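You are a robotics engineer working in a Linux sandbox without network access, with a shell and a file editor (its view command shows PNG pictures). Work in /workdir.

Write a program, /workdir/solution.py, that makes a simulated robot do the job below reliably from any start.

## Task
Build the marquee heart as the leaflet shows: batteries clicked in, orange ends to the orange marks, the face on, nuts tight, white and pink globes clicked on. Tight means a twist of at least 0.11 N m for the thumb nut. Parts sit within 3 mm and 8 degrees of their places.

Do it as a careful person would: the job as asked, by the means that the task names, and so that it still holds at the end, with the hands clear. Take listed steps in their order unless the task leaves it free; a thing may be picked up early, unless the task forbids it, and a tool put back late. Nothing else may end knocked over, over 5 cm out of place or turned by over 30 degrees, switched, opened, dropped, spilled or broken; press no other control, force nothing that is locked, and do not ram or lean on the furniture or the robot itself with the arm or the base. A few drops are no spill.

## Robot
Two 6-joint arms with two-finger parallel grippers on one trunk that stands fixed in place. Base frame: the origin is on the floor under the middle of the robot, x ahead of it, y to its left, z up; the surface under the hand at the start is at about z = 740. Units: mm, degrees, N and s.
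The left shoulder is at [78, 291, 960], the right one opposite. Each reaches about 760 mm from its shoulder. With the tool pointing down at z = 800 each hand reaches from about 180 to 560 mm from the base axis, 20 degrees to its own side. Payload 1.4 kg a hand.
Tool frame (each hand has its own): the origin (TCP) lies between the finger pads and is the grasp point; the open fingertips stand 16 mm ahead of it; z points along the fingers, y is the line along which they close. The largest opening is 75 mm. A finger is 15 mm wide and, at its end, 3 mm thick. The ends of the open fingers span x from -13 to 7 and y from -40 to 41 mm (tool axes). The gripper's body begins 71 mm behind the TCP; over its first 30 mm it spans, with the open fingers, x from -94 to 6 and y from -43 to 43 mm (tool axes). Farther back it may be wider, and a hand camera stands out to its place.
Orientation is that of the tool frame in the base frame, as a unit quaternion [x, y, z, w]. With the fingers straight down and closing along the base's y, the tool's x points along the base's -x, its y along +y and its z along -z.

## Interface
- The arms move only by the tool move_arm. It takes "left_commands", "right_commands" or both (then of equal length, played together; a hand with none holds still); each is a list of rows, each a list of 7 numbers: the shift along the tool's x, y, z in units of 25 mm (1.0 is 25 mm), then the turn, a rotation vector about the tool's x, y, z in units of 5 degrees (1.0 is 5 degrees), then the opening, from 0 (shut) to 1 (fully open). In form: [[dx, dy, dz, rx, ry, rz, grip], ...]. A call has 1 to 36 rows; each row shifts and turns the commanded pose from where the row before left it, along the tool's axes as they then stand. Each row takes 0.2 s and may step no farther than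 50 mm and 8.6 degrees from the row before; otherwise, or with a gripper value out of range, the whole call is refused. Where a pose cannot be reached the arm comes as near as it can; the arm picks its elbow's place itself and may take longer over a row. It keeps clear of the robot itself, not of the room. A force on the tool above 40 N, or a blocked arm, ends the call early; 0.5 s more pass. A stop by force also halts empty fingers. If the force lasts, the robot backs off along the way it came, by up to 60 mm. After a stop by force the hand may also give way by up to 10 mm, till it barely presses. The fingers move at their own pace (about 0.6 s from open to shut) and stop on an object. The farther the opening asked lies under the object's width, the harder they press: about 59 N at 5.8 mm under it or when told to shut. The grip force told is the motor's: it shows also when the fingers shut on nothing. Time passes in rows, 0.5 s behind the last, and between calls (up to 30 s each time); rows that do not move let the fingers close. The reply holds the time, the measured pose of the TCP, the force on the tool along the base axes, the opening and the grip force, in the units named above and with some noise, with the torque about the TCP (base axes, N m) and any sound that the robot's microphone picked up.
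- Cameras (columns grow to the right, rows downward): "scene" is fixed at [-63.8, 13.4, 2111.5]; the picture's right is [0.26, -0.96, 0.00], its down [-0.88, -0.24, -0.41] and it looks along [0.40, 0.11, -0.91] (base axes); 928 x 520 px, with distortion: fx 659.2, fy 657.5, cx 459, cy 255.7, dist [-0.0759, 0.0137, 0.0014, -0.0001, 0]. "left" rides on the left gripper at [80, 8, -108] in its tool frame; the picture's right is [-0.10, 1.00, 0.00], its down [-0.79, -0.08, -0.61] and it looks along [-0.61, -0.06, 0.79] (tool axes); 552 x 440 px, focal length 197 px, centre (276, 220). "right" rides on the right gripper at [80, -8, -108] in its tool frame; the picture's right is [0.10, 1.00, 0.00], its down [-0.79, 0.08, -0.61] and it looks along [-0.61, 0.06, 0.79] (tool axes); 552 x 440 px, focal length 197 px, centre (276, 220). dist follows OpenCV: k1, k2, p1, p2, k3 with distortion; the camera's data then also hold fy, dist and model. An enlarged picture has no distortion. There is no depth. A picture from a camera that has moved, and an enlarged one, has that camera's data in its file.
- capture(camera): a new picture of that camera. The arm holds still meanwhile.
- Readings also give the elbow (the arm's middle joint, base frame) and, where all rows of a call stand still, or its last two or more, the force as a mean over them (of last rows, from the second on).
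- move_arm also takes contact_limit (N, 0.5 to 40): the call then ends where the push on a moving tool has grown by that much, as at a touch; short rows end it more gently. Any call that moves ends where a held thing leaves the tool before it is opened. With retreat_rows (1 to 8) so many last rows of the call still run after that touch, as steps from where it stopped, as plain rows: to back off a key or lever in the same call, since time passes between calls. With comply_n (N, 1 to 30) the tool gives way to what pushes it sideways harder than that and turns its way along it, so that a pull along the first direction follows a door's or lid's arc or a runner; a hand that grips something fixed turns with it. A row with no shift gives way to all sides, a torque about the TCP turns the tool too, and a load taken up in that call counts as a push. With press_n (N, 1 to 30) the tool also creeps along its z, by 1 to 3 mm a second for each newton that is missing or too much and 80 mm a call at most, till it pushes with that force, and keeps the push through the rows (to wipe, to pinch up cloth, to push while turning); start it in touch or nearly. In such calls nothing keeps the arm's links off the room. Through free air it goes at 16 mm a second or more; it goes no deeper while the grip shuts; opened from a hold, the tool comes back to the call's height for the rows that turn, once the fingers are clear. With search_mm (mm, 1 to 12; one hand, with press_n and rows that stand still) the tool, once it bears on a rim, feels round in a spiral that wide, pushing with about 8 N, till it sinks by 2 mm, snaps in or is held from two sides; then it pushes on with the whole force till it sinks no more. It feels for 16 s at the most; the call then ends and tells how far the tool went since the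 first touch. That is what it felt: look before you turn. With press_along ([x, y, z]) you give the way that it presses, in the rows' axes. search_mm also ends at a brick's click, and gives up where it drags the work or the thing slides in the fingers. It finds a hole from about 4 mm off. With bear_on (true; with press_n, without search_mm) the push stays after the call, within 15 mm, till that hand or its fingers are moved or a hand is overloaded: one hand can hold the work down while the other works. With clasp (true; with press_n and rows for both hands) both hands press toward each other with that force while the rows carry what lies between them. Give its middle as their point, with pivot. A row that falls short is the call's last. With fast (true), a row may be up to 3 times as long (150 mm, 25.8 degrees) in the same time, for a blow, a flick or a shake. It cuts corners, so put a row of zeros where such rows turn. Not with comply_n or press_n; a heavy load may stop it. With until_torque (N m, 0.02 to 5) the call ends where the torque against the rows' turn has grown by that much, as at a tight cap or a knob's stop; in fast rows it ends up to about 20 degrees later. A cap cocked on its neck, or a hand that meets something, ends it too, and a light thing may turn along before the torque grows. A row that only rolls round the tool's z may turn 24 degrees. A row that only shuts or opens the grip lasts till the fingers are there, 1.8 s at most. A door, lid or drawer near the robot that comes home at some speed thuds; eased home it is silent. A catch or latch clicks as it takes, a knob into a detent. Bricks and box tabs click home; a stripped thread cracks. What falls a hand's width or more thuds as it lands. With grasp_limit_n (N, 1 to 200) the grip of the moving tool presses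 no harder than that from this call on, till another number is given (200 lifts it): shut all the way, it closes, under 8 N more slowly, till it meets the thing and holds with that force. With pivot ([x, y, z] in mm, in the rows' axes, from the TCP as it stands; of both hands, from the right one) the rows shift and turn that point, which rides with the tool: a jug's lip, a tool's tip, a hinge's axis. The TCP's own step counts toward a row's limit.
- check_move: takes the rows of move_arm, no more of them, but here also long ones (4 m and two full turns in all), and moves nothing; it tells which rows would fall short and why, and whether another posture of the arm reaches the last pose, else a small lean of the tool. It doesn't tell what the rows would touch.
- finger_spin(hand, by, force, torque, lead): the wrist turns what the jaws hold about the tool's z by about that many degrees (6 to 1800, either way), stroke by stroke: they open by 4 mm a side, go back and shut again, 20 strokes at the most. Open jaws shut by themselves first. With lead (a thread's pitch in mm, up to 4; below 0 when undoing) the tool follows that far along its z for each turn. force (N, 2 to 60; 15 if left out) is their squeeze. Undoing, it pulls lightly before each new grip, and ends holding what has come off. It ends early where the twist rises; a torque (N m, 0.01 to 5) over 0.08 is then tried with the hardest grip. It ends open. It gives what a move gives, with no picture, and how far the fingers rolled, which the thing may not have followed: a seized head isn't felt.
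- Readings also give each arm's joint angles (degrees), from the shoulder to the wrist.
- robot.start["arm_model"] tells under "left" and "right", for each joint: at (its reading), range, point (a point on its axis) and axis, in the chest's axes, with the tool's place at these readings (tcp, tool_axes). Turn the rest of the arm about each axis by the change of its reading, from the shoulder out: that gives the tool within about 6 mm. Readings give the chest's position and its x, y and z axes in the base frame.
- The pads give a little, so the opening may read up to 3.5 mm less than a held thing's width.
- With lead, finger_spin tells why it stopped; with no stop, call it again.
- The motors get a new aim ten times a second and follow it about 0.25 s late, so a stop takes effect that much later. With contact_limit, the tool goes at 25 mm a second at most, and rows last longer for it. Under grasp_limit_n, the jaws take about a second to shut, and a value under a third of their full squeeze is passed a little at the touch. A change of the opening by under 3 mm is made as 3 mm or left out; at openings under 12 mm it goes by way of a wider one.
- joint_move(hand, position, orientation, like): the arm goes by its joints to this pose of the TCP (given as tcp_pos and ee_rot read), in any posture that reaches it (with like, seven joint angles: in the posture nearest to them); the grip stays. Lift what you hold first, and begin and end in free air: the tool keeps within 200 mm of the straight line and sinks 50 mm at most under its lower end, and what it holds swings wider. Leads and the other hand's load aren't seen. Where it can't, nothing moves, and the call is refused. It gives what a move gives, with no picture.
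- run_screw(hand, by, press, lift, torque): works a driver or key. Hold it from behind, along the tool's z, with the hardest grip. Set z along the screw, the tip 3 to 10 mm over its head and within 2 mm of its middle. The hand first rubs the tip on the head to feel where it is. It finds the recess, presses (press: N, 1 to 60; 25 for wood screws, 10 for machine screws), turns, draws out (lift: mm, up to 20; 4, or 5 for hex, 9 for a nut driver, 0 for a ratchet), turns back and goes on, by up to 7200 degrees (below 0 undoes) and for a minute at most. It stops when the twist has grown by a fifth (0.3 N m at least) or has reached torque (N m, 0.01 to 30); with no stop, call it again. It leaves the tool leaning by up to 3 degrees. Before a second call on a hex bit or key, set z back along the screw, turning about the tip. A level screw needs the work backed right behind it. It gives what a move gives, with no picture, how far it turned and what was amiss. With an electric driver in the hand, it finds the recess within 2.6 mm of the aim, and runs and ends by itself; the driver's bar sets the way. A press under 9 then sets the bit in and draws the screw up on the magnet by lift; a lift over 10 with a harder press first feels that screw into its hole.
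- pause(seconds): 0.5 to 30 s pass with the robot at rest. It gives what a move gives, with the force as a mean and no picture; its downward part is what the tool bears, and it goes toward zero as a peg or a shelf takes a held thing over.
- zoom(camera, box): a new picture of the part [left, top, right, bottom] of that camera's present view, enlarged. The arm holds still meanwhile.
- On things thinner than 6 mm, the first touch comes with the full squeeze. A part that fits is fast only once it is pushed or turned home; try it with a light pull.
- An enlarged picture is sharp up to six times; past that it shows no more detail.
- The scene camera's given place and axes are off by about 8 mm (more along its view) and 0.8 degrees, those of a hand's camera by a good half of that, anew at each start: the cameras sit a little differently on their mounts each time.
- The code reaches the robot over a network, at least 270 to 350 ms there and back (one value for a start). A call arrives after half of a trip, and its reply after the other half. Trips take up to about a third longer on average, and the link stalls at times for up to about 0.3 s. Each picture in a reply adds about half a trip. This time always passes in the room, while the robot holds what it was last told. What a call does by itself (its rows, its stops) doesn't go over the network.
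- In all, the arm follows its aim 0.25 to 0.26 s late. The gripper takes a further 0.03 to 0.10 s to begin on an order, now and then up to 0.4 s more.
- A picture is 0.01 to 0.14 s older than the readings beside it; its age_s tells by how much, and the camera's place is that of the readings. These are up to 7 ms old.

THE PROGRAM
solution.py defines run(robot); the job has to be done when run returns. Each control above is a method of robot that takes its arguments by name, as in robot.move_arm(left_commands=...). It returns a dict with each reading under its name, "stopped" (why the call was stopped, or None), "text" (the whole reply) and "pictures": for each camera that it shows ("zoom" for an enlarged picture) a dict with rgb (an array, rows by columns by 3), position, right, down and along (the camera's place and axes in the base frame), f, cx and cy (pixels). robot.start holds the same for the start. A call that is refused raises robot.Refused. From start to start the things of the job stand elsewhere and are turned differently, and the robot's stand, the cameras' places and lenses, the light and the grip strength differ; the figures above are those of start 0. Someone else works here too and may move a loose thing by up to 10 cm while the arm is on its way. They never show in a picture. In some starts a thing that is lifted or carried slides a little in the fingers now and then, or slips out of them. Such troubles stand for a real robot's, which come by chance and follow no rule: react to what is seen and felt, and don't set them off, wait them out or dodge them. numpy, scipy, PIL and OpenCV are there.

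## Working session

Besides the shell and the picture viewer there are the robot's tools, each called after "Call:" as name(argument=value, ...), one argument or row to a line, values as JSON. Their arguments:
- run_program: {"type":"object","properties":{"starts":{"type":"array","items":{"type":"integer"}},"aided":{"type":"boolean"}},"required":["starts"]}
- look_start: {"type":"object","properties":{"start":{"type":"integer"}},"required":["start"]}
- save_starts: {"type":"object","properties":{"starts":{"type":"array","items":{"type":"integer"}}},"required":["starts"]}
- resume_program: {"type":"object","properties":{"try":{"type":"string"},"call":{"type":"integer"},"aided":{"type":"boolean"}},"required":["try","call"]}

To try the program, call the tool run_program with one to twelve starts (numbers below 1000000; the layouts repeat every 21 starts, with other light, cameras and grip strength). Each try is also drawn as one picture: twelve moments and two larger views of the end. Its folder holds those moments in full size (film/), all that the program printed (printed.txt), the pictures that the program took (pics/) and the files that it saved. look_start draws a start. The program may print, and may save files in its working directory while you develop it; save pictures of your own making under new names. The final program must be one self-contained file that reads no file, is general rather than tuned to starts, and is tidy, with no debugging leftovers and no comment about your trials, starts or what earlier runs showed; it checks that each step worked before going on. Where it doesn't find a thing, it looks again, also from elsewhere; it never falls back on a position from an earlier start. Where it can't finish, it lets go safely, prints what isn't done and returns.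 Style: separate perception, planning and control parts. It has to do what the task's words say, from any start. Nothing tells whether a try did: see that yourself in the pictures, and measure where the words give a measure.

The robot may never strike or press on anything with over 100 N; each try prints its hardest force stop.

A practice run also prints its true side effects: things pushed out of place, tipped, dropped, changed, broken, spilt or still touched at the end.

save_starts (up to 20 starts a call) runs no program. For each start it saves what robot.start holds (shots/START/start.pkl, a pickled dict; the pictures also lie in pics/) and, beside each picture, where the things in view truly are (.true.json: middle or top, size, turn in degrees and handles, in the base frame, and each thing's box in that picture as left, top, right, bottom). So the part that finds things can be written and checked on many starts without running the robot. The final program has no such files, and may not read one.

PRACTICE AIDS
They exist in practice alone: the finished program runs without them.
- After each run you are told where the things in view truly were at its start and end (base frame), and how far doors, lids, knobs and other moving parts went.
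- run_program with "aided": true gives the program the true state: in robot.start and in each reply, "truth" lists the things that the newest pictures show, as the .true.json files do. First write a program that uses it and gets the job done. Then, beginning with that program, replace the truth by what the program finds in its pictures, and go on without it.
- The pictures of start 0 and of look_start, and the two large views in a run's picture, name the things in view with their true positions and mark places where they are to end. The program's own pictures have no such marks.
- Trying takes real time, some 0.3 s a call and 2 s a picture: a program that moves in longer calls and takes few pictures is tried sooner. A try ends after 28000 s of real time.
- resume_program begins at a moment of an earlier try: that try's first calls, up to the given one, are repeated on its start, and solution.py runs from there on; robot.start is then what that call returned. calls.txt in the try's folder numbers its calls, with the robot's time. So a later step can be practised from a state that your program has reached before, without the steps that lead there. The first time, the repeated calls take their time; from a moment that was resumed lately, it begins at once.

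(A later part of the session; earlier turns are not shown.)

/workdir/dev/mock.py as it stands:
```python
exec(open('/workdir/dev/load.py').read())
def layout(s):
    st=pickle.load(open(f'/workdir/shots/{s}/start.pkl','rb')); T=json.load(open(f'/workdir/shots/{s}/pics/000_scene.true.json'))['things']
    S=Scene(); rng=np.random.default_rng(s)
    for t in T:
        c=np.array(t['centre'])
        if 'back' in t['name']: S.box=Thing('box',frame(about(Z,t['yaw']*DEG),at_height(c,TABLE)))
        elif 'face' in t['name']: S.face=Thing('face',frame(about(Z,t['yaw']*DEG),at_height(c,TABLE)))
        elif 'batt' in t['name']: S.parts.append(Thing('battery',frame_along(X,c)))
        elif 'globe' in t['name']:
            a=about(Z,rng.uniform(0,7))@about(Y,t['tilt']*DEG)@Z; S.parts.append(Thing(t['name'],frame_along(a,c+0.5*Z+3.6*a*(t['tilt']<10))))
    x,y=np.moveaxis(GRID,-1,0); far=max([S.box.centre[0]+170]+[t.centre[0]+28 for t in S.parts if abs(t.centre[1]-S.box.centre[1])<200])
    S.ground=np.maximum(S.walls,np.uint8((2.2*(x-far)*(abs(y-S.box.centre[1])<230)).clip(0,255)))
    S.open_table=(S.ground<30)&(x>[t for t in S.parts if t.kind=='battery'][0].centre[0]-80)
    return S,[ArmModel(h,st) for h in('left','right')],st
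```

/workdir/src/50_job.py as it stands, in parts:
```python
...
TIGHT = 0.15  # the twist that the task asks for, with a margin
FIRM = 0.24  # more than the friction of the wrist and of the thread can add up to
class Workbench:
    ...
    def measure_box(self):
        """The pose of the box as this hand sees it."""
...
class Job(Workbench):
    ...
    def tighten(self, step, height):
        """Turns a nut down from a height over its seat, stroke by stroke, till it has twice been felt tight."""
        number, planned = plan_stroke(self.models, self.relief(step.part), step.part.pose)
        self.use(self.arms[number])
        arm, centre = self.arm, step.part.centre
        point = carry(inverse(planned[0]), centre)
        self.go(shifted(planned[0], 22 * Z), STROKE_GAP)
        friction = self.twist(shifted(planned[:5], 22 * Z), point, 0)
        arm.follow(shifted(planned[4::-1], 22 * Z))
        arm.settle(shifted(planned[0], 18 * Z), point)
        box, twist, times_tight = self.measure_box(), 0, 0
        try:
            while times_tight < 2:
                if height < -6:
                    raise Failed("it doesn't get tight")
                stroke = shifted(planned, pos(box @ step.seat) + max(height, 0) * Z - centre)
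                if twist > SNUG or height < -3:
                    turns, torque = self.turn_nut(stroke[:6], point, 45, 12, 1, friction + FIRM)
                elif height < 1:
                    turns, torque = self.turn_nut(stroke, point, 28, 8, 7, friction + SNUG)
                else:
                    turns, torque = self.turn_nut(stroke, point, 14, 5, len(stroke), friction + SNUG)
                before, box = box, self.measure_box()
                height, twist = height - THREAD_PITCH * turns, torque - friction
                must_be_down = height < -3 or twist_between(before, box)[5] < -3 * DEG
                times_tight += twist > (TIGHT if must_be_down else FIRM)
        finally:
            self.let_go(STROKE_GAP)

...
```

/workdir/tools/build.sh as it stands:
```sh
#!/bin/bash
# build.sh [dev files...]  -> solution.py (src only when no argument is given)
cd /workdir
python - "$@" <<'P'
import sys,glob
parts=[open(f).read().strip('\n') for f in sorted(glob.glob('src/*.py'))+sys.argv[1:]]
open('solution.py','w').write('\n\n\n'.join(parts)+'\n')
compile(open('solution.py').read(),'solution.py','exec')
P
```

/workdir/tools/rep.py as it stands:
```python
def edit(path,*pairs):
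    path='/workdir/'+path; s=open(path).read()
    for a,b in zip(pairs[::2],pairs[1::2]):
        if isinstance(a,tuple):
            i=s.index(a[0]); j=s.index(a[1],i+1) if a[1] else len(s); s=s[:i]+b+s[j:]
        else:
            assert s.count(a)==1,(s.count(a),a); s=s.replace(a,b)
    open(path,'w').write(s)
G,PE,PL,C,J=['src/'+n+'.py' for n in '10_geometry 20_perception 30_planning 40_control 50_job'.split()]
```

```bash
cd /workdir && sed -n 360,702p src/20_perception.py
```

```text
    def centre(self):
        return pos(self.pose)

    @property
    def axis(self):
        return axis_of(self.pose)

    @property
    def solids(self):
        return [carry(self.pose, corners) for corners, _ in SHAPES[self.kind].solids]

    @property
    def bulk(self):
        return self.solids + [carry(self.pose, corners) for corners in SHAPES[self.kind].slabs]


def looks_like(kind, colours):
    """Which colours are those of this kind of thing (of a battery: its blue part)."""
    red, green, blue = np.moveaxis(colours, -1, 0)
    if kind == "white globe":
        return (green > 0.7) & (red < 1.22 * green) & (blue > 0.8 * green) & (blue < 1.12 * red)
    if kind == "pink globe":
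        return (red > 1.25 * green) & (blue > 1.1 * green) & (blue > 0.5 * red) & (red > 0.45)
    if kind == "nut":
        return (green - blue > 0.33 * red) & (green > 0.6 * red) & (red > 0.2)
    if kind == "orange":
        return (green < 0.66 * red) & (green > 0.42 * red) & (blue < 0.62 * green) & (red > 0.6)
    return (blue > 1.4 * red) & (blue > 0.3)


def roundness(view, light, grid, cell):
    """For each point of a grid, how much of a ball's outline shows round it."""
    slope = np.stack(np.gradient(light)[::-1], -1)
    slope = (slope / np.maximum(length(slope), 0.03)[..., None]).astype(np.float32)
    lean = (grid - view.eye)[..., :2] / (view.eye - grid)[..., 2:]
    cells = np.stack(np.indices(light.shape)[::-1], -1)
    total = 0
    for way in circle(20):
        stretched = way + lean * (lean @ way / (1 + np.hypot(1, length(lean))))[..., None]
        there = cv2.remap(slope, (cells + stretched * BALL / cell).astype(np.float32), None, cv2.INTER_NEAREST)
        total = total + (there @ way) ** 4 / 20
    return cv2.GaussianBlur(total, (0, 0), 0.7) - 0.1


def spots(view, kind, centre, radius):
    """Points near centre where the picture has a patch of that kind's colour and size."""
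    cell = 1.5
    ticks = np.arange(-radius - 24, radius + 24, cell)
    grid = at_height(np.stack(np.meshgrid(ticks, ticks), -1) + centre[:2], centre[2])
    colours, seen = from_above(view, grid)
    score = cv2.GaussianBlur(np.float32(looks_like(kind, colours) & seen), (0, 0), 6 / cell)
    if kind == "white globe":
        score = (score > 0.75) * roundness(view, colours @ LIGHT, grid, cell)
    peaks = (score == ndimage.maximum_filter(score, 13)) & (score > 0.33) & (length(grid - centre) < radius)
    labels, count = ndimage.label(ndimage.binary_dilation(peaks, iterations=2))
    return [grid[labels == i].mean(0) for i in range(1, count + 1)]


def likely_poses(view, kind, spot):
    """The ways in which a thing that shows at this spot may be lying."""
    around = at_height(circle(12), 0)
    if kind == "nut":
        return [frame_along(axis, spot + shift * axis) for axis in (Z, -Z, *around) for shift in (0, 3.5)]
    if kind == "battery":
        orange = looks_like("orange", view.colours(view.project(
            spot + np.arange(12, 42, 2)[:, None, None] * at_height(circle(72), 0))))
        axis = at_height(circle(72), 0)[np.argmax(ndimage.uniform_filter1d(orange.mean(0), 5, mode="wrap"))]
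        return [frame_along(axis, spot + shift * axis) for shift in (0, 4, 8, 12, 16)]
    axes = [Z, *(around + 0.15 * Z), *(around[::2] - 0.7 * Z), *(around[1::2] + Z)]
    return [frame_along(axis, spot) for axis in axes]


def has_colour(view, thing):
    middle = thing.centre - (thing.kind == "battery") * 8 * thing.axis
    ring = view.project(middle) + circle(16) * 5.5 * view.f / view.depth(middle)
    return looks_like(thing.kind, view.colours(ring[None])).mean() > 0.45


def fit_leaning(views, shape, spot, others):
    """The best fit of a part that leans on something at a spot."""
    axes = np.r_[at_height(circle(8), 1), at_height(circle(8), -1)]
    return max((fit(views, shape, frame_along(axis, spot), spread_of(4, 5, 15, 20), others, (4, 2, 2, 1))
                for axis in axes), key=lambda sighting: sighting.merit)


def fit_held(view, kind, hold, slack):
    """How a thing sits in the fingers: within slack (mm) of a given hold, unless it has clearly slid or turned."""
    shape = SHAPES[kind]
    seen = fit([view], shape, view.tool @ hold, slack * spread_of(1, 1, 1.5, 1.5), reaches=(slack + 1, 1.5, 1))
    to_beat = seen.share
    for tilts in ((0,), (-36, -18, 18, 36)):
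        if to_beat > 0.85:
            break
        slides = [np.r_[0.82 * shift, -hold[1, 3], 0.57 * shift, 0, tilt * DEG, 0]
                  for shift, tilt in product(np.arange(-7.5, 8, 2.5), tilts)]
        slid = max((fit([view], shape, view.tool @ nudged(hold, slide), spread_of(1.5, 1.5, 6, 6), reaches=(2, 1.5, 1))
                    for slide in slides), key=lambda sighting: sighting.merit)
        seen = slid if slid.share > max(to_beat + 0.14, 0.6) else seen
        to_beat = max(to_beat, slid.share)
    return seen


def marked_end(views, box, holder):
    """The direction along the box's x in which a battery holder has its orange mark."""
    ends = [carry(box, at_height(holder + np.c_[np.full(9, side * (HOLDER_END - 2)), -6:6:9j], HOLDER_TOP))
            for side in (-1, 1)]
    looks = [from_above(view, np.array(ends)) for view in views]
    redness = sum((colours @ REDNESS).sum(1) for colours, seen in looks if seen.all())
    return X if redness[1] > redness[0] else -X


def sharpness(view, points):
    """How well a picture shows these points: from near, from above and enlarged."""
    sight = view.eye - points
    return view.shows(points) * 60 * view.f ** 0.3 * sight[..., 2] ** 2 / length(sight) ** 3


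def mosaic(views, height):
    """The colours of the map's cells at a height over the table, each from the pictures that show it best."""
    grid = at_height(GRID[::2, ::2] + 0.5, TABLE + height)
    total, weights = 0, 1e-30
    for view in views:
        weight = sharpness(view, grid)[..., None] ** 10
        total, weights = total + weight * view.colours(view.project(grid)), weights + weight
    return cv2.resize(np.float32(total / weights), GRID_SHAPE[::-1])


def patches(mask, width, area):
    """The outlines of a mask's patches that are at least so wide and so large."""
    solid = cv2.morphologyEx(np.uint8(mask), cv2.MORPH_OPEN, np.ones((width, width)))
    outlines = cv2.findContours(solid, cv2.RETR_EXTERNAL, cv2.CHAIN_APPROX_SIMPLE)[0]
    return [outline for outline in outlines if cv2.contourArea(outline) >= area]


def filled(outline):
    return cv2.fillPoly(np.zeros(GRID_SHAPE, np.uint8), [np.int32(np.round(outline))], 1) > 0


def rectangle_round(outline):
    return filled(cv2.boxPoints(cv2.minAreaRect(outline)))


def distance_from(mask):
    return cv2.distanceTransform(np.uint8(~mask), cv2.DIST_L2, 5)


def footprint(heart):
    return filled((carry(heart.pose, at_height(OUTLINE, 0))[:, :2] - GRID_ORIGIN)[:, ::-1])


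class Scene:
    """What is known of the table and of the things on it."""

    def __init__(self):
        x, y = np.moveaxis(GRID, -1, 0)
        self.walls = np.uint8(np.where(y < -590, WALL, body_height(x, y)))
        self.ground = np.maximum(self.walls, np.uint8(np.clip(2 * (x - 600), 40, WALL)))
        self.level = np.zeros(GRID_SHAPE, np.uint8)  # the height of what things lie on
        self.open_table = np.ones(GRID_SHAPE, bool)
        self.front = 0  # x of the table's edge
        self.box = self.face = None
        self.parts = []

    @property
    def things(self):
        return [thing for thing in (self.box, self.face, *self.parts) if thing]

    @property
    def box_looks(self):
        return "box" if self.face.seat is None else "heart"

    def loose(self, kind):
        return [thing for thing in self.things if thing.kind == kind and thing.seat is None]

    def move_box(self, pose):
        """Notes where the box now stands, with all that is built into it."""
        propped_up = angle_between(axis_of(pose), Z) > 1.2 * DEG and pose[2, 3] > TABLE + 1.5
        self.box.pose = pose if propped_up else flat_on_table(pose)
        for thing in self.things:
            if thing.seat is not None:
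                thing.pose = self.box.pose @ thing.seat

    def solids_near(self, point, radius, but=()):
        return [solid for thing in self.things if thing not in but
                for solid in thing.solids if length(solid[0] - point) < radius]

    def fit_heart(self, view, kind, guess, tilt, held):
        """The box, the face or the two together with their globes, near a guess that is so many degrees off level."""
        globes = [part for part in self.parts if "globe" in part.kind and part.seat is not None]
        balls = [(Thing(globe.kind, globe.seat).solids[0], WHITE_ON_RED if "white" in globe.kind else PINK_ON_RED)
                 for globe in globes]
        whole, fine = (replace(SHAPES[name], solids=SHAPES[name].solids + balls) for name in (kind, "post tops"))
        others = self.solids_near(pos(guess), 150, but=[self.box, self.face, held, *globes])
        seen = fit([view], whole, guess, spread_of(5, 1.5, tilt, 3), others, (9, 6, 4, 2, 1))
        if kind == "heart" and seen.share > 0.5:
            seen.pose = fit([view], fine, seen.pose, spread_of(1, 0.2, 0.1, 0.4), others, (2, 1)).pose
        return seen

    def map_table(self, views):
        """Finds the table's edge, the boards with their pegs, and the leaflet and the cartons behind."""
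        colours = mosaic(views, BOARD_HEIGHT + 2)
        red, green, blue = np.moveaxis(colours, -1, 0)
        x, y = np.moveaxis(GRID, -1, 0)
        grey = (np.abs(red - blue) < 0.16 * green) & (green > 0.65)
        self.front = GRID_ORIGIN[0] + np.argmax(grey.mean(1) > 0.55)
        table = x >= self.front
        spare = table & (distance_from(footprint(self.box) | footprint(self.face)) > 14)

        tall = (x > 880) | ((x > 720) & (y > 470))
        pictures = patches(spare & (x > 580) & (green < 0.8 * red) & (blue > 0.9 * green), 9, 2500)
        if pictures:
            tall |= distance_from(rectangle_round(np.concatenate(pictures))) < 30
        boards = np.zeros(GRID_SHAPE, bool)
        brown = (blue < np.where(green < 0.78, 0.88, 0.75) * red) & (blue < green)
        brown |= distance_from(looks_like("battery", colours)) < 6
        for outline in patches(spare & ~tall & brown, 27, 3000):
            patch = filled(outline)
            if x[patch].min() > 650:
                tall |= patch
            else:
                rectangle = rectangle_round(outline)
                boards |= rectangle if patch.sum() > 0.7 * rectangle.sum() else patch
        wood = np.median(green[boards]) if boards.any() else 1
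        pegs = boards & (green > 1.45 * wood) & (blue < 0.85 * green) & (blue > 0.55 * green)

        self.level = np.uint8(BOARD_HEIGHT * boards)
        heights = self.level + PEG_HEIGHT * pegs + 2.2 * np.cumsum(tall, 0)
        self.ground = np.maximum(self.walls, np.uint8(heights.clip(max=WALL)))
        self.open_table = table & (self.ground < 30) & (x < 830)

    def support(self, point):
        """The z of what a thing at this point lies on."""
        for heart, height in ((self.face, FACE_PLATE), (self.box, BOX_FLOOR)):
            if cv2.pointPolygonTest(np.float32(OUTLINE), carry(inverse(heart.pose), point)[:2].tolist(), False) > 0:
                return heart.centre[2] + height
        return TABLE + on_map(self.level, point)

    def lift_of(self, thing):
        return min(solid[:, 2].min() for solid in thing.solids) - self.support(thing.centre)

    def may_roll_off(self, thing):
        """Whether a thing is a globe on the rim of a board, from where it would roll as far as the table's edge."""
        raised = np.concatenate(thing.solids)[:, 2].min() > TABLE + BOARD_HEIGHT / 2
        on_rim = raised and on_map(distance_from(self.level == 0), thing.centre) < 14
        return "globe" in thing.kind and on_rim and thing.centre[0] < self.front + 115

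    def likelihood(self, thing, expected):
        """Up to 1, by how well a thing could rest in its pose, and whether that is the expected one."""
        toppling = "globe" in thing.kind and 8 * DEG < angle_between(thing.axis, Z) < 48 * DEG
        surprising = expected and angle_between(thing.axis, expected.axis) > 15 * DEG
        resting = np.interp(abs(self.lift_of(thing)), (3, 7), (1, 0.75))
        return resting * (0.3 if toppling else 1) * (0.9 if surprising else 1)

    def identify(self, views, kind, spot, expected=None):
        """The thing of that kind at a spot, if the pictures bear it out."""
        shape, others = SHAPES[kind], self.solids_near(spot, 70, but=[expected])
        if "globe" in kind:
            ball = Shape(shape.solids[:1], any_contrast=shape.any_contrast)
            ball = fit(views, ball, frame(position=spot), spread_of(5, 6, 1, 1), others, (5, 3, 2))
            if ball.share < 0.35:
                return None
            spot = pos(ball.pose)

        def refined(guesses, reaches):
            tilts = [15 if "globe" in kind and guess[2, 2] < 0.99 else 0.7 for guess in guesses]
            tries = [fit(views, shape, guess, spread_of(4, 5, tilt, 20), others, reaches)
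                     for guess, tilt in zip(guesses, tilts)]
            return sorted(tries, key=lambda seen: seen.merit * self.likelihood(Thing(kind, seen.pose), expected))

        guesses = [seen.pose for seen in refined(likely_poses(views[-1], kind, spot), (4, 2))[-4:]]
        if expected:
            guesses += [frame(rot(expected.pose), spot + shift) for shift in (ORIGIN, *at_height(3 * circle(6), 0))]
        best = refined(guesses, (2, 1))[-1]
        if kind == "nut" and best.share < 0.8:
            leaning = fit_leaning(views, shape, pos(best.pose), others)
            best = leaning if leaning.share > max(best.share + 0.12, 0.7) else best
        thing = Thing(kind, best.pose, best.share)
        unmistakable = kind == "nut" and best.share > 0.85  # brass takes on the colour of what it mirrors
        if best.share < 0.5 or best.count < 15 or not (unmistakable or has_colour(views[-1], thing)):
            return None
        sight = views[-1].eye - thing.centre
        thing.pose = shifted(thing.pose, sight / sight[2] * max(-1.5 - self.lift_of(thing), 0))
        return thing

    def recheck(self, view, thing):
        """Revises a part's pose by a close picture. Returns whether it is still about where it was."""
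        near = sorted(spots(view, thing.kind, thing.centre, 24), key=lambda spot: length(spot - thing.centre))
        for spot in near + [thing.centre]:
            seen = self.identify([view], thing.kind, spot, thing)
            if seen and not self.is_known(view, thing.kind, seen.centre, but=thing):
                earlier = [old for old, there in thing.views.items() if in_line(old, seen.centre, there, 6)
                           and angle_between(there - old.eye, seen.centre - view.eye) > 12 * DEG]
                if earlier:
                    old = max(earlier, key=lambda old: length(old.eye - view.eye))
                    old.bring_in_line(thing.views[old], view.eye, seen.centre)
                    seen = self.identify([old, view], thing.kind, seen.centre, thing) or seen
                thing.pose = fit([view], SHAPES[thing.kind], seen.pose, spread_of(2, 0.3, 0.3, 1), reaches=(2, 1)).pose
                thing.quality, thing.views[view] = seen.quality, thing.centre
                return True
        return False

    def is_known(self, view, kind, point, also=(), but=None):
        return any(in_line(view, point, thing.centre) for thing in (*self.parts, *also)
                   if thing.kind == kind and thing is not but)

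    def spot_things(self, views, kind, centre=None):
        """Things of a kind that show in the pictures (round a point, if one is given) and aren't known yet."""
        found = []
        for view in views:
            middle = view.on_level(PICTURE * (0.5, 0.35), TABLE) if centre is None else centre
            candidates = spots(view, kind, at_height(middle, TABLE + 14), 230)
            if self.face.seat is not None:
                candidates += spots(view, kind, self.box.centre + (DECK + 12) * Z, 120)
            for spot in candidates:
                rests = on_map(self.open_table, spot) and 0 < spot[2] - self.support(spot) < 25
                among_posts = kind != "battery" and self.support(spot) == TABLE + BOX_FLOOR
                if not rests or among_posts or self.is_known(view, kind, spot, found):
                    continue
                helpers = sorted((other for other in views if other.shows(spot) and length(other.eye - view.eye) > 60),
                                 key=lambda other: sharpness(other, spot))[-2:]
                thing = self.identify([view], kind, spot)
                if thing and helpers:
                    thing = self.identify([*helpers, view], kind, thing.centre) or thing
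                found += [thing] if thing and not self.is_known(view, kind, thing.centre, found) else []
        return found

    def take_stock(self, views, kind, centre=None, tries=0):
        """Adds the parts of a kind that the pictures show; of too many, the doubtful ones are left out.

        Returns whether all are now accounted for."""
        found = self.spot_things(views, kind, centre)
        for thing in found:
            thing.tries = tries
        ranked = sorted([part for part in self.parts if part.kind == kind] + found,
                        key=lambda part: (part.seat is None, -part.quality))
        kept = [part for i, part in enumerate(ranked) if i < PARTS[kind] or part.quality > 0.72]
        self.parts = [part for part in self.parts if part.kind != kind] + kept
        return sum(part.seat is not None or part.quality > 0.68 for part in kept) >= PARTS[kind]


def in_line(view, a, b, within=17):
    """Whether two points show at nearly the same place."""
    return length(view.project(a) - view.project(b)) * view.depth(a) / view.f < within
```

```bash
cd /workdir && tools/build.sh dev/log.py && cat dev/dry.py | head -60 && cat tools/twists.py && (time OMP_NUM_THREADS=1 timeout 550 python dev/dry.py 11 2>&1 | tail -15)
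```

```text
# dry run of the built solution.py with perception and physics stubbed out: dry.py START...
import sys,os,pickle,json,time
exec(compile(open('/workdir/solution.py').read(),'solution.py','exec')); os.makedirs('/tmp/dry'+sys.argv[1],exist_ok=True); os.chdir('/tmp/dry'+sys.argv[1]); os.system('rm -f /tmp/dry%s/*'%sys.argv[1]+'')
exec(open('/workdir/dev/mock.py').read().split('\n',1)[1])
N=[0,0]; JOB=[None]
def command(s,aims,hold,**o):
    rows=s.rows_through(aims); N[0]+=1; N[1]+=len(rows)+hold+4
    assert (length(rows[:,:3])<=2).all() and (length(rows[:,3:])<=1.72).all()
    if len(aims) and s.model.leeway(s.model.forward(np.array(aims))).min()<-1.5: sys.stdout.write(' LIMIT%.0f'%s.model.leeway(s.model.forward(np.array(aims))).min())
    s.aim=[s.aim,*aims][-1]; s.heard+='snap'; s.lim=o.get('grasp_limit_n',getattr(s,'lim',0)); return {'time':0,s.hand+'_grasp_force':0}
def note(s,r):
    s.reply=r; h=JOB[0] and JOB[0].held; s.opening=max(s.grip*75,GRIPS[h.kind if h else 'nut'].width if s.grip==0 else 0); s.force=np.zeros(3); s.torque=np.array([0,0,.3*(s.grip==0 and s.lim>20)])
def follow(s,poses,touching=False):
    q=s.joints_for(poses); s.note(s.command(q,1)); s.q=q[-1]; s.slack=np.zeros(6)
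Arm.command,Arm.note,Arm.follow=command,note,follow
def look(s,points=None,least=184):
    if points is not None: zoom_box(s.model,s.lens,s.pose,points,least)
    N[0]+=1; return View(s.robot.start['pictures'][s.hand],s.tint,s.model,s.q,s.slack,s.opening)
Arm.look=look
def fit(views,shape,guess,*a,**k): return Sighting(views[-1],None,guess,None,100,1.)
def spots(*a): return []
Scene.identify=lambda s,views,kind,spot,*a,**k: Thing(kind,min(JOB[0].scene.parts,key=lambda t:length(t.centre-spot)).pose,1.)
def has_colour(*a): return True
def locate_heart(views,kind,*a): return (JOB[0].scene.face if kind=='face' else JOB[0].scene.box).pose
def get_ready(B):
    JOB[0]=B; B.scene=S; S.front=int(GRID[S.open_table][:,0].min())
    for k,a in enumerate((Z,at_height(circle(7)[s%7],0),Z)): S.parts.append(Thing('nut',frame_along(a,free_spots(S,B.relief())[k+1][0]+10*Z)))
    return [X,X]
Workbench.get_ready=get_ready
class R: Refused=KeyError
for s in map(int,sys.argv[1:]):
    S,_,R.start=layout(s); JOB[0]=None; N[:]=0,0; t0=time.time(); sys.stdout.write(f'{s}: '); run(R); sys.stdout.write(f'   calls {N[0]} sim {N[1]*.2:.0f}s cpu {time.time()-t0:.0f}s\n')
import glob,re,sys,numpy as np
num=lambda s:np.array(re.findall(r'-?\d+\.?\d*',s),float)
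for d in sorted(sum((glob.glob(f'/workdir/runs/{b}_*') for b in sys.argv[1:]),[])):
    step=''; out=[]; T=[]; prev=''
    for l in open(d+'/dbg.txt'):
        if '=====' in l: step=l
        if 'nut' not in step: continue
        if '] push [' in l:
            p=num(l.split('push')[1])[2]; M=num(l.split(' M ')[1])
            if p==0 and M[3]>30: fr=M[2]; T=[]
            elif p<-4: T.append(round(100*(M[2]-fr)))
        if 'inspect' in l and T: out.append(f"n{len(T)} free{max(T[:-4] or [0])} {T[-4:]} z{num(l.split('inspect')[1])[2]}".replace(', ',' ')); T=[]
    print(d[-3:],' | '.join(out))
11: The heart is built.
   calls 763 sim 1232s cpu 57s
real	0m57.457s
user	0m57.015s
sys	0m0.191s
```

```bash
cd /workdir && (OMP_NUM_THREADS=1 timeout 560 python dev/dry.py 13 4 20 3 > /tmp/dryA.txt 2>&1 & OMP_NUM_THREADS=1 timeout 560 python dev/dry.py 0 2 6 14 > /tmp/dryB.txt 2>&1; wait; cat /tmp/dryA.txt /tmp/dryB.txt)
```

```text
13: The heart is built.
   calls 798 sim 1307s cpu 70s
4: The heart is built.
   calls 798 sim 1296s cpu 81s
20: The heart is built.
   calls 726 sim 1211s cpu 63s
3: The heart is built.
   calls 758 sim 1236s cpu 55s
0: The heart is built.
   calls 828 sim 1354s cpu 77s
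2: The heart is built.
   calls 772 sim 1264s cpu 75s
6: The heart is built.
   calls 764 sim 1290s cpu 65s
14: The heart is built.
   calls 762 sim 1282s cpu 59s
```

```bash
cd /workdir && python tools/twists.py 027 && cat tools/strokes.py && python tools/strokes.py 027_start634:2
```

```text
630 n25 free2 [6 22 26 33] z0.0 | n22 free6 [1 22 32 32] z-0.0 | n21 free7 [24 18 24 25] z0.1
633 n22 free5 [-2 15 25 34] z-0.3 | n20 free6 [5 17 29 28] z-0.2 | n22 free6 [4 14 29 29] z0.0
634 n24 free18 [23 25 16 24] z-0.5 | n153 free24 [13 7 11 26] z-0.3 | n39 free24 [20 15 14 31] z-0.3
635 n25 free17 [26 10 24 31] z-0.7 | n24 free13 [8 29 9 27] z-0.4 | n22 free3 [-4 15 28 26] z-0.0
636 n20 free14 [20 29 14 28] z-0.7 | n23 free21 [12 24 8 26] z-0.4 | n29 free23 [30 17 20 26] z0.1
638 n24 free18 [26 8 21 25] z0.7 | n25 free18 [24 13 16 25] z0.3 | n28 free22 [15 15 26 28] z0.1
639 n24 free3 [-1 15 32 29] z-0.6 | n24 free5 [4 14 27 30] z-0.4 | n20 free13 [20 30 13 39] z-0.3
641 n30 free25 [14 6 15 27] z-0.4 | n22 free25 [21 23 24 29] z0.2 | n23 free10 [5 14 33 31] z-0.4
642 n35 free26 [19 7 16 26] z-0.4 | n22 free24 [23 21 8 29] z-0.1 | n34 free21 [21 33 16 30] z0.4
643 n22 free4 [3 13 29 32] z-0.6 | n20 free5 [3 19 32 33] z-0.2 | n24 free6 [2 23 33 29] z0.4
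644 n26 free6 [26 14 24 34] z-0.3 | n18 free6 [1 12 28 33] z-0.7 | n20 free12 [21 33 8 25] z-0.1
650 n23 free9 [5 19 29 29] z0.2 | n26 free14 [15 27 13 38] z0.2 | n23 free9 [9 28 16 29] z-0.1
import re,sys,numpy as np
num=lambda s:np.array(re.findall(r'-?\d+\.?\d*',s),float)
for a in sys.argv[1:]:
    r,k=a.split(':'); step=''; out=[]
    for l in open(f'/workdir/runs/{r}/dbg.txt'):
        if '=====' in l: step=l
        if f'nut {k}' not in step: continue
        if '] push [' in l:
            p=num(l.split('push')[1])[2]; M=num(l.split(' M ')[1])
            if p==0 and M[3]>30: fr=M[2]; out.append(f'{l.split()[0]}fr{100*fr:.0f}')
            elif p<-4: out.append(f"{100*(M[2]-fr):.0f}"+{-5:'',-8:"'",-12:'!'}[p])
        if 'measure heart' in l and out: y=num(l.split('heart')[1])[5]; out.append('|' if abs(y)<.5 else f'|<{y:.1f}>')
        if '] inspect' in l: out.append(f"z{num(l.split('inspect')[1])[2]}")
    print(a,*out,'\n')
027_start634:2 z4.6 [388]fr7 | -2 | -4 | -5 | 1 | -3 | 0 | -4 | -6 | 0 | -4 | -3' -2' -3' | -8' -3' 0' | 0' 8' 16' | 7! 4! 22! 23! |<-1.2> 13! 8! 7! 20! | 17! 8! 12! 23! | 15! 11! 6! 22! | 24! 13! 5! 23! | 16! 10! 0! 19! |<-1.1> 15! 15! 3! 16! | 20! 12! 2! 13! | 18! 15! 0! 12! | 22! 18! 3! 16! | 20! 14! 4! 10! | 15! 13! 5! 10! | 17! 18! 3! 9! | 19! 18! 9! 10! | 17! 15! 6! 10! | 13! 14! 9! 7! | 13! 17! 11! 8! | 15! 19! 8! 5! | 17! 14! 10! -2! | 16! 17! 11! 3! | 10! 14! 13! 5! | 22! 19! 11! 3! | 10! 21! 9! 4! | 14! 21! 9! 3! | 12! 21! 11! 1! | 10! 21! 14! 0! | 12! 19! 14! 9! | 15! 19! 18! -1! | 10! 22! 12! 0! | 10! 17! 16! 6! | 8! 19! 13! 6! | 7! 18! 14! 2! | 12! 19! 13! 7! | 11! 26! | | z-0.3 
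```

```bash
cd /workdir && python - <<'P'
import sys; sys.path.insert(0,'/workdir/tools')
from rep import *
edit(J,
 '"""Turns a nut down from a height over its seat, stroke by stroke, till it has twice been felt tight."""',
 '"""Turns a nut down from a height over its seat till it has felt firm in two strokes, or tight in more."""',
 'box, twist, times_tight = self.measure_box(), 0, 0','box, twist, evidence = self.measure_box(), 0, 0',
 'while times_tight < 2:','while evidence < 2:',
 'times_tight += twist > (TIGHT if must_be_down else FIRM)',
 'evidence += twist > TIGHT if must_be_down else np.interp(twist, (TIGHT, FIRM), (0, 1)) ** 2')
P
awk 'length>120' src/*.py; grep -n times_tight src/*.py dev/log.py; tools/build.sh dev/log.py && OMP_NUM_THREADS=1 timeout 500 python dev/dry.py 8 && rm -rf /tmp/src_029 && cp -r src /tmp/src_029
```

```text
8: The heart is built.
   calls 775 sim 1270s cpu 65s
```

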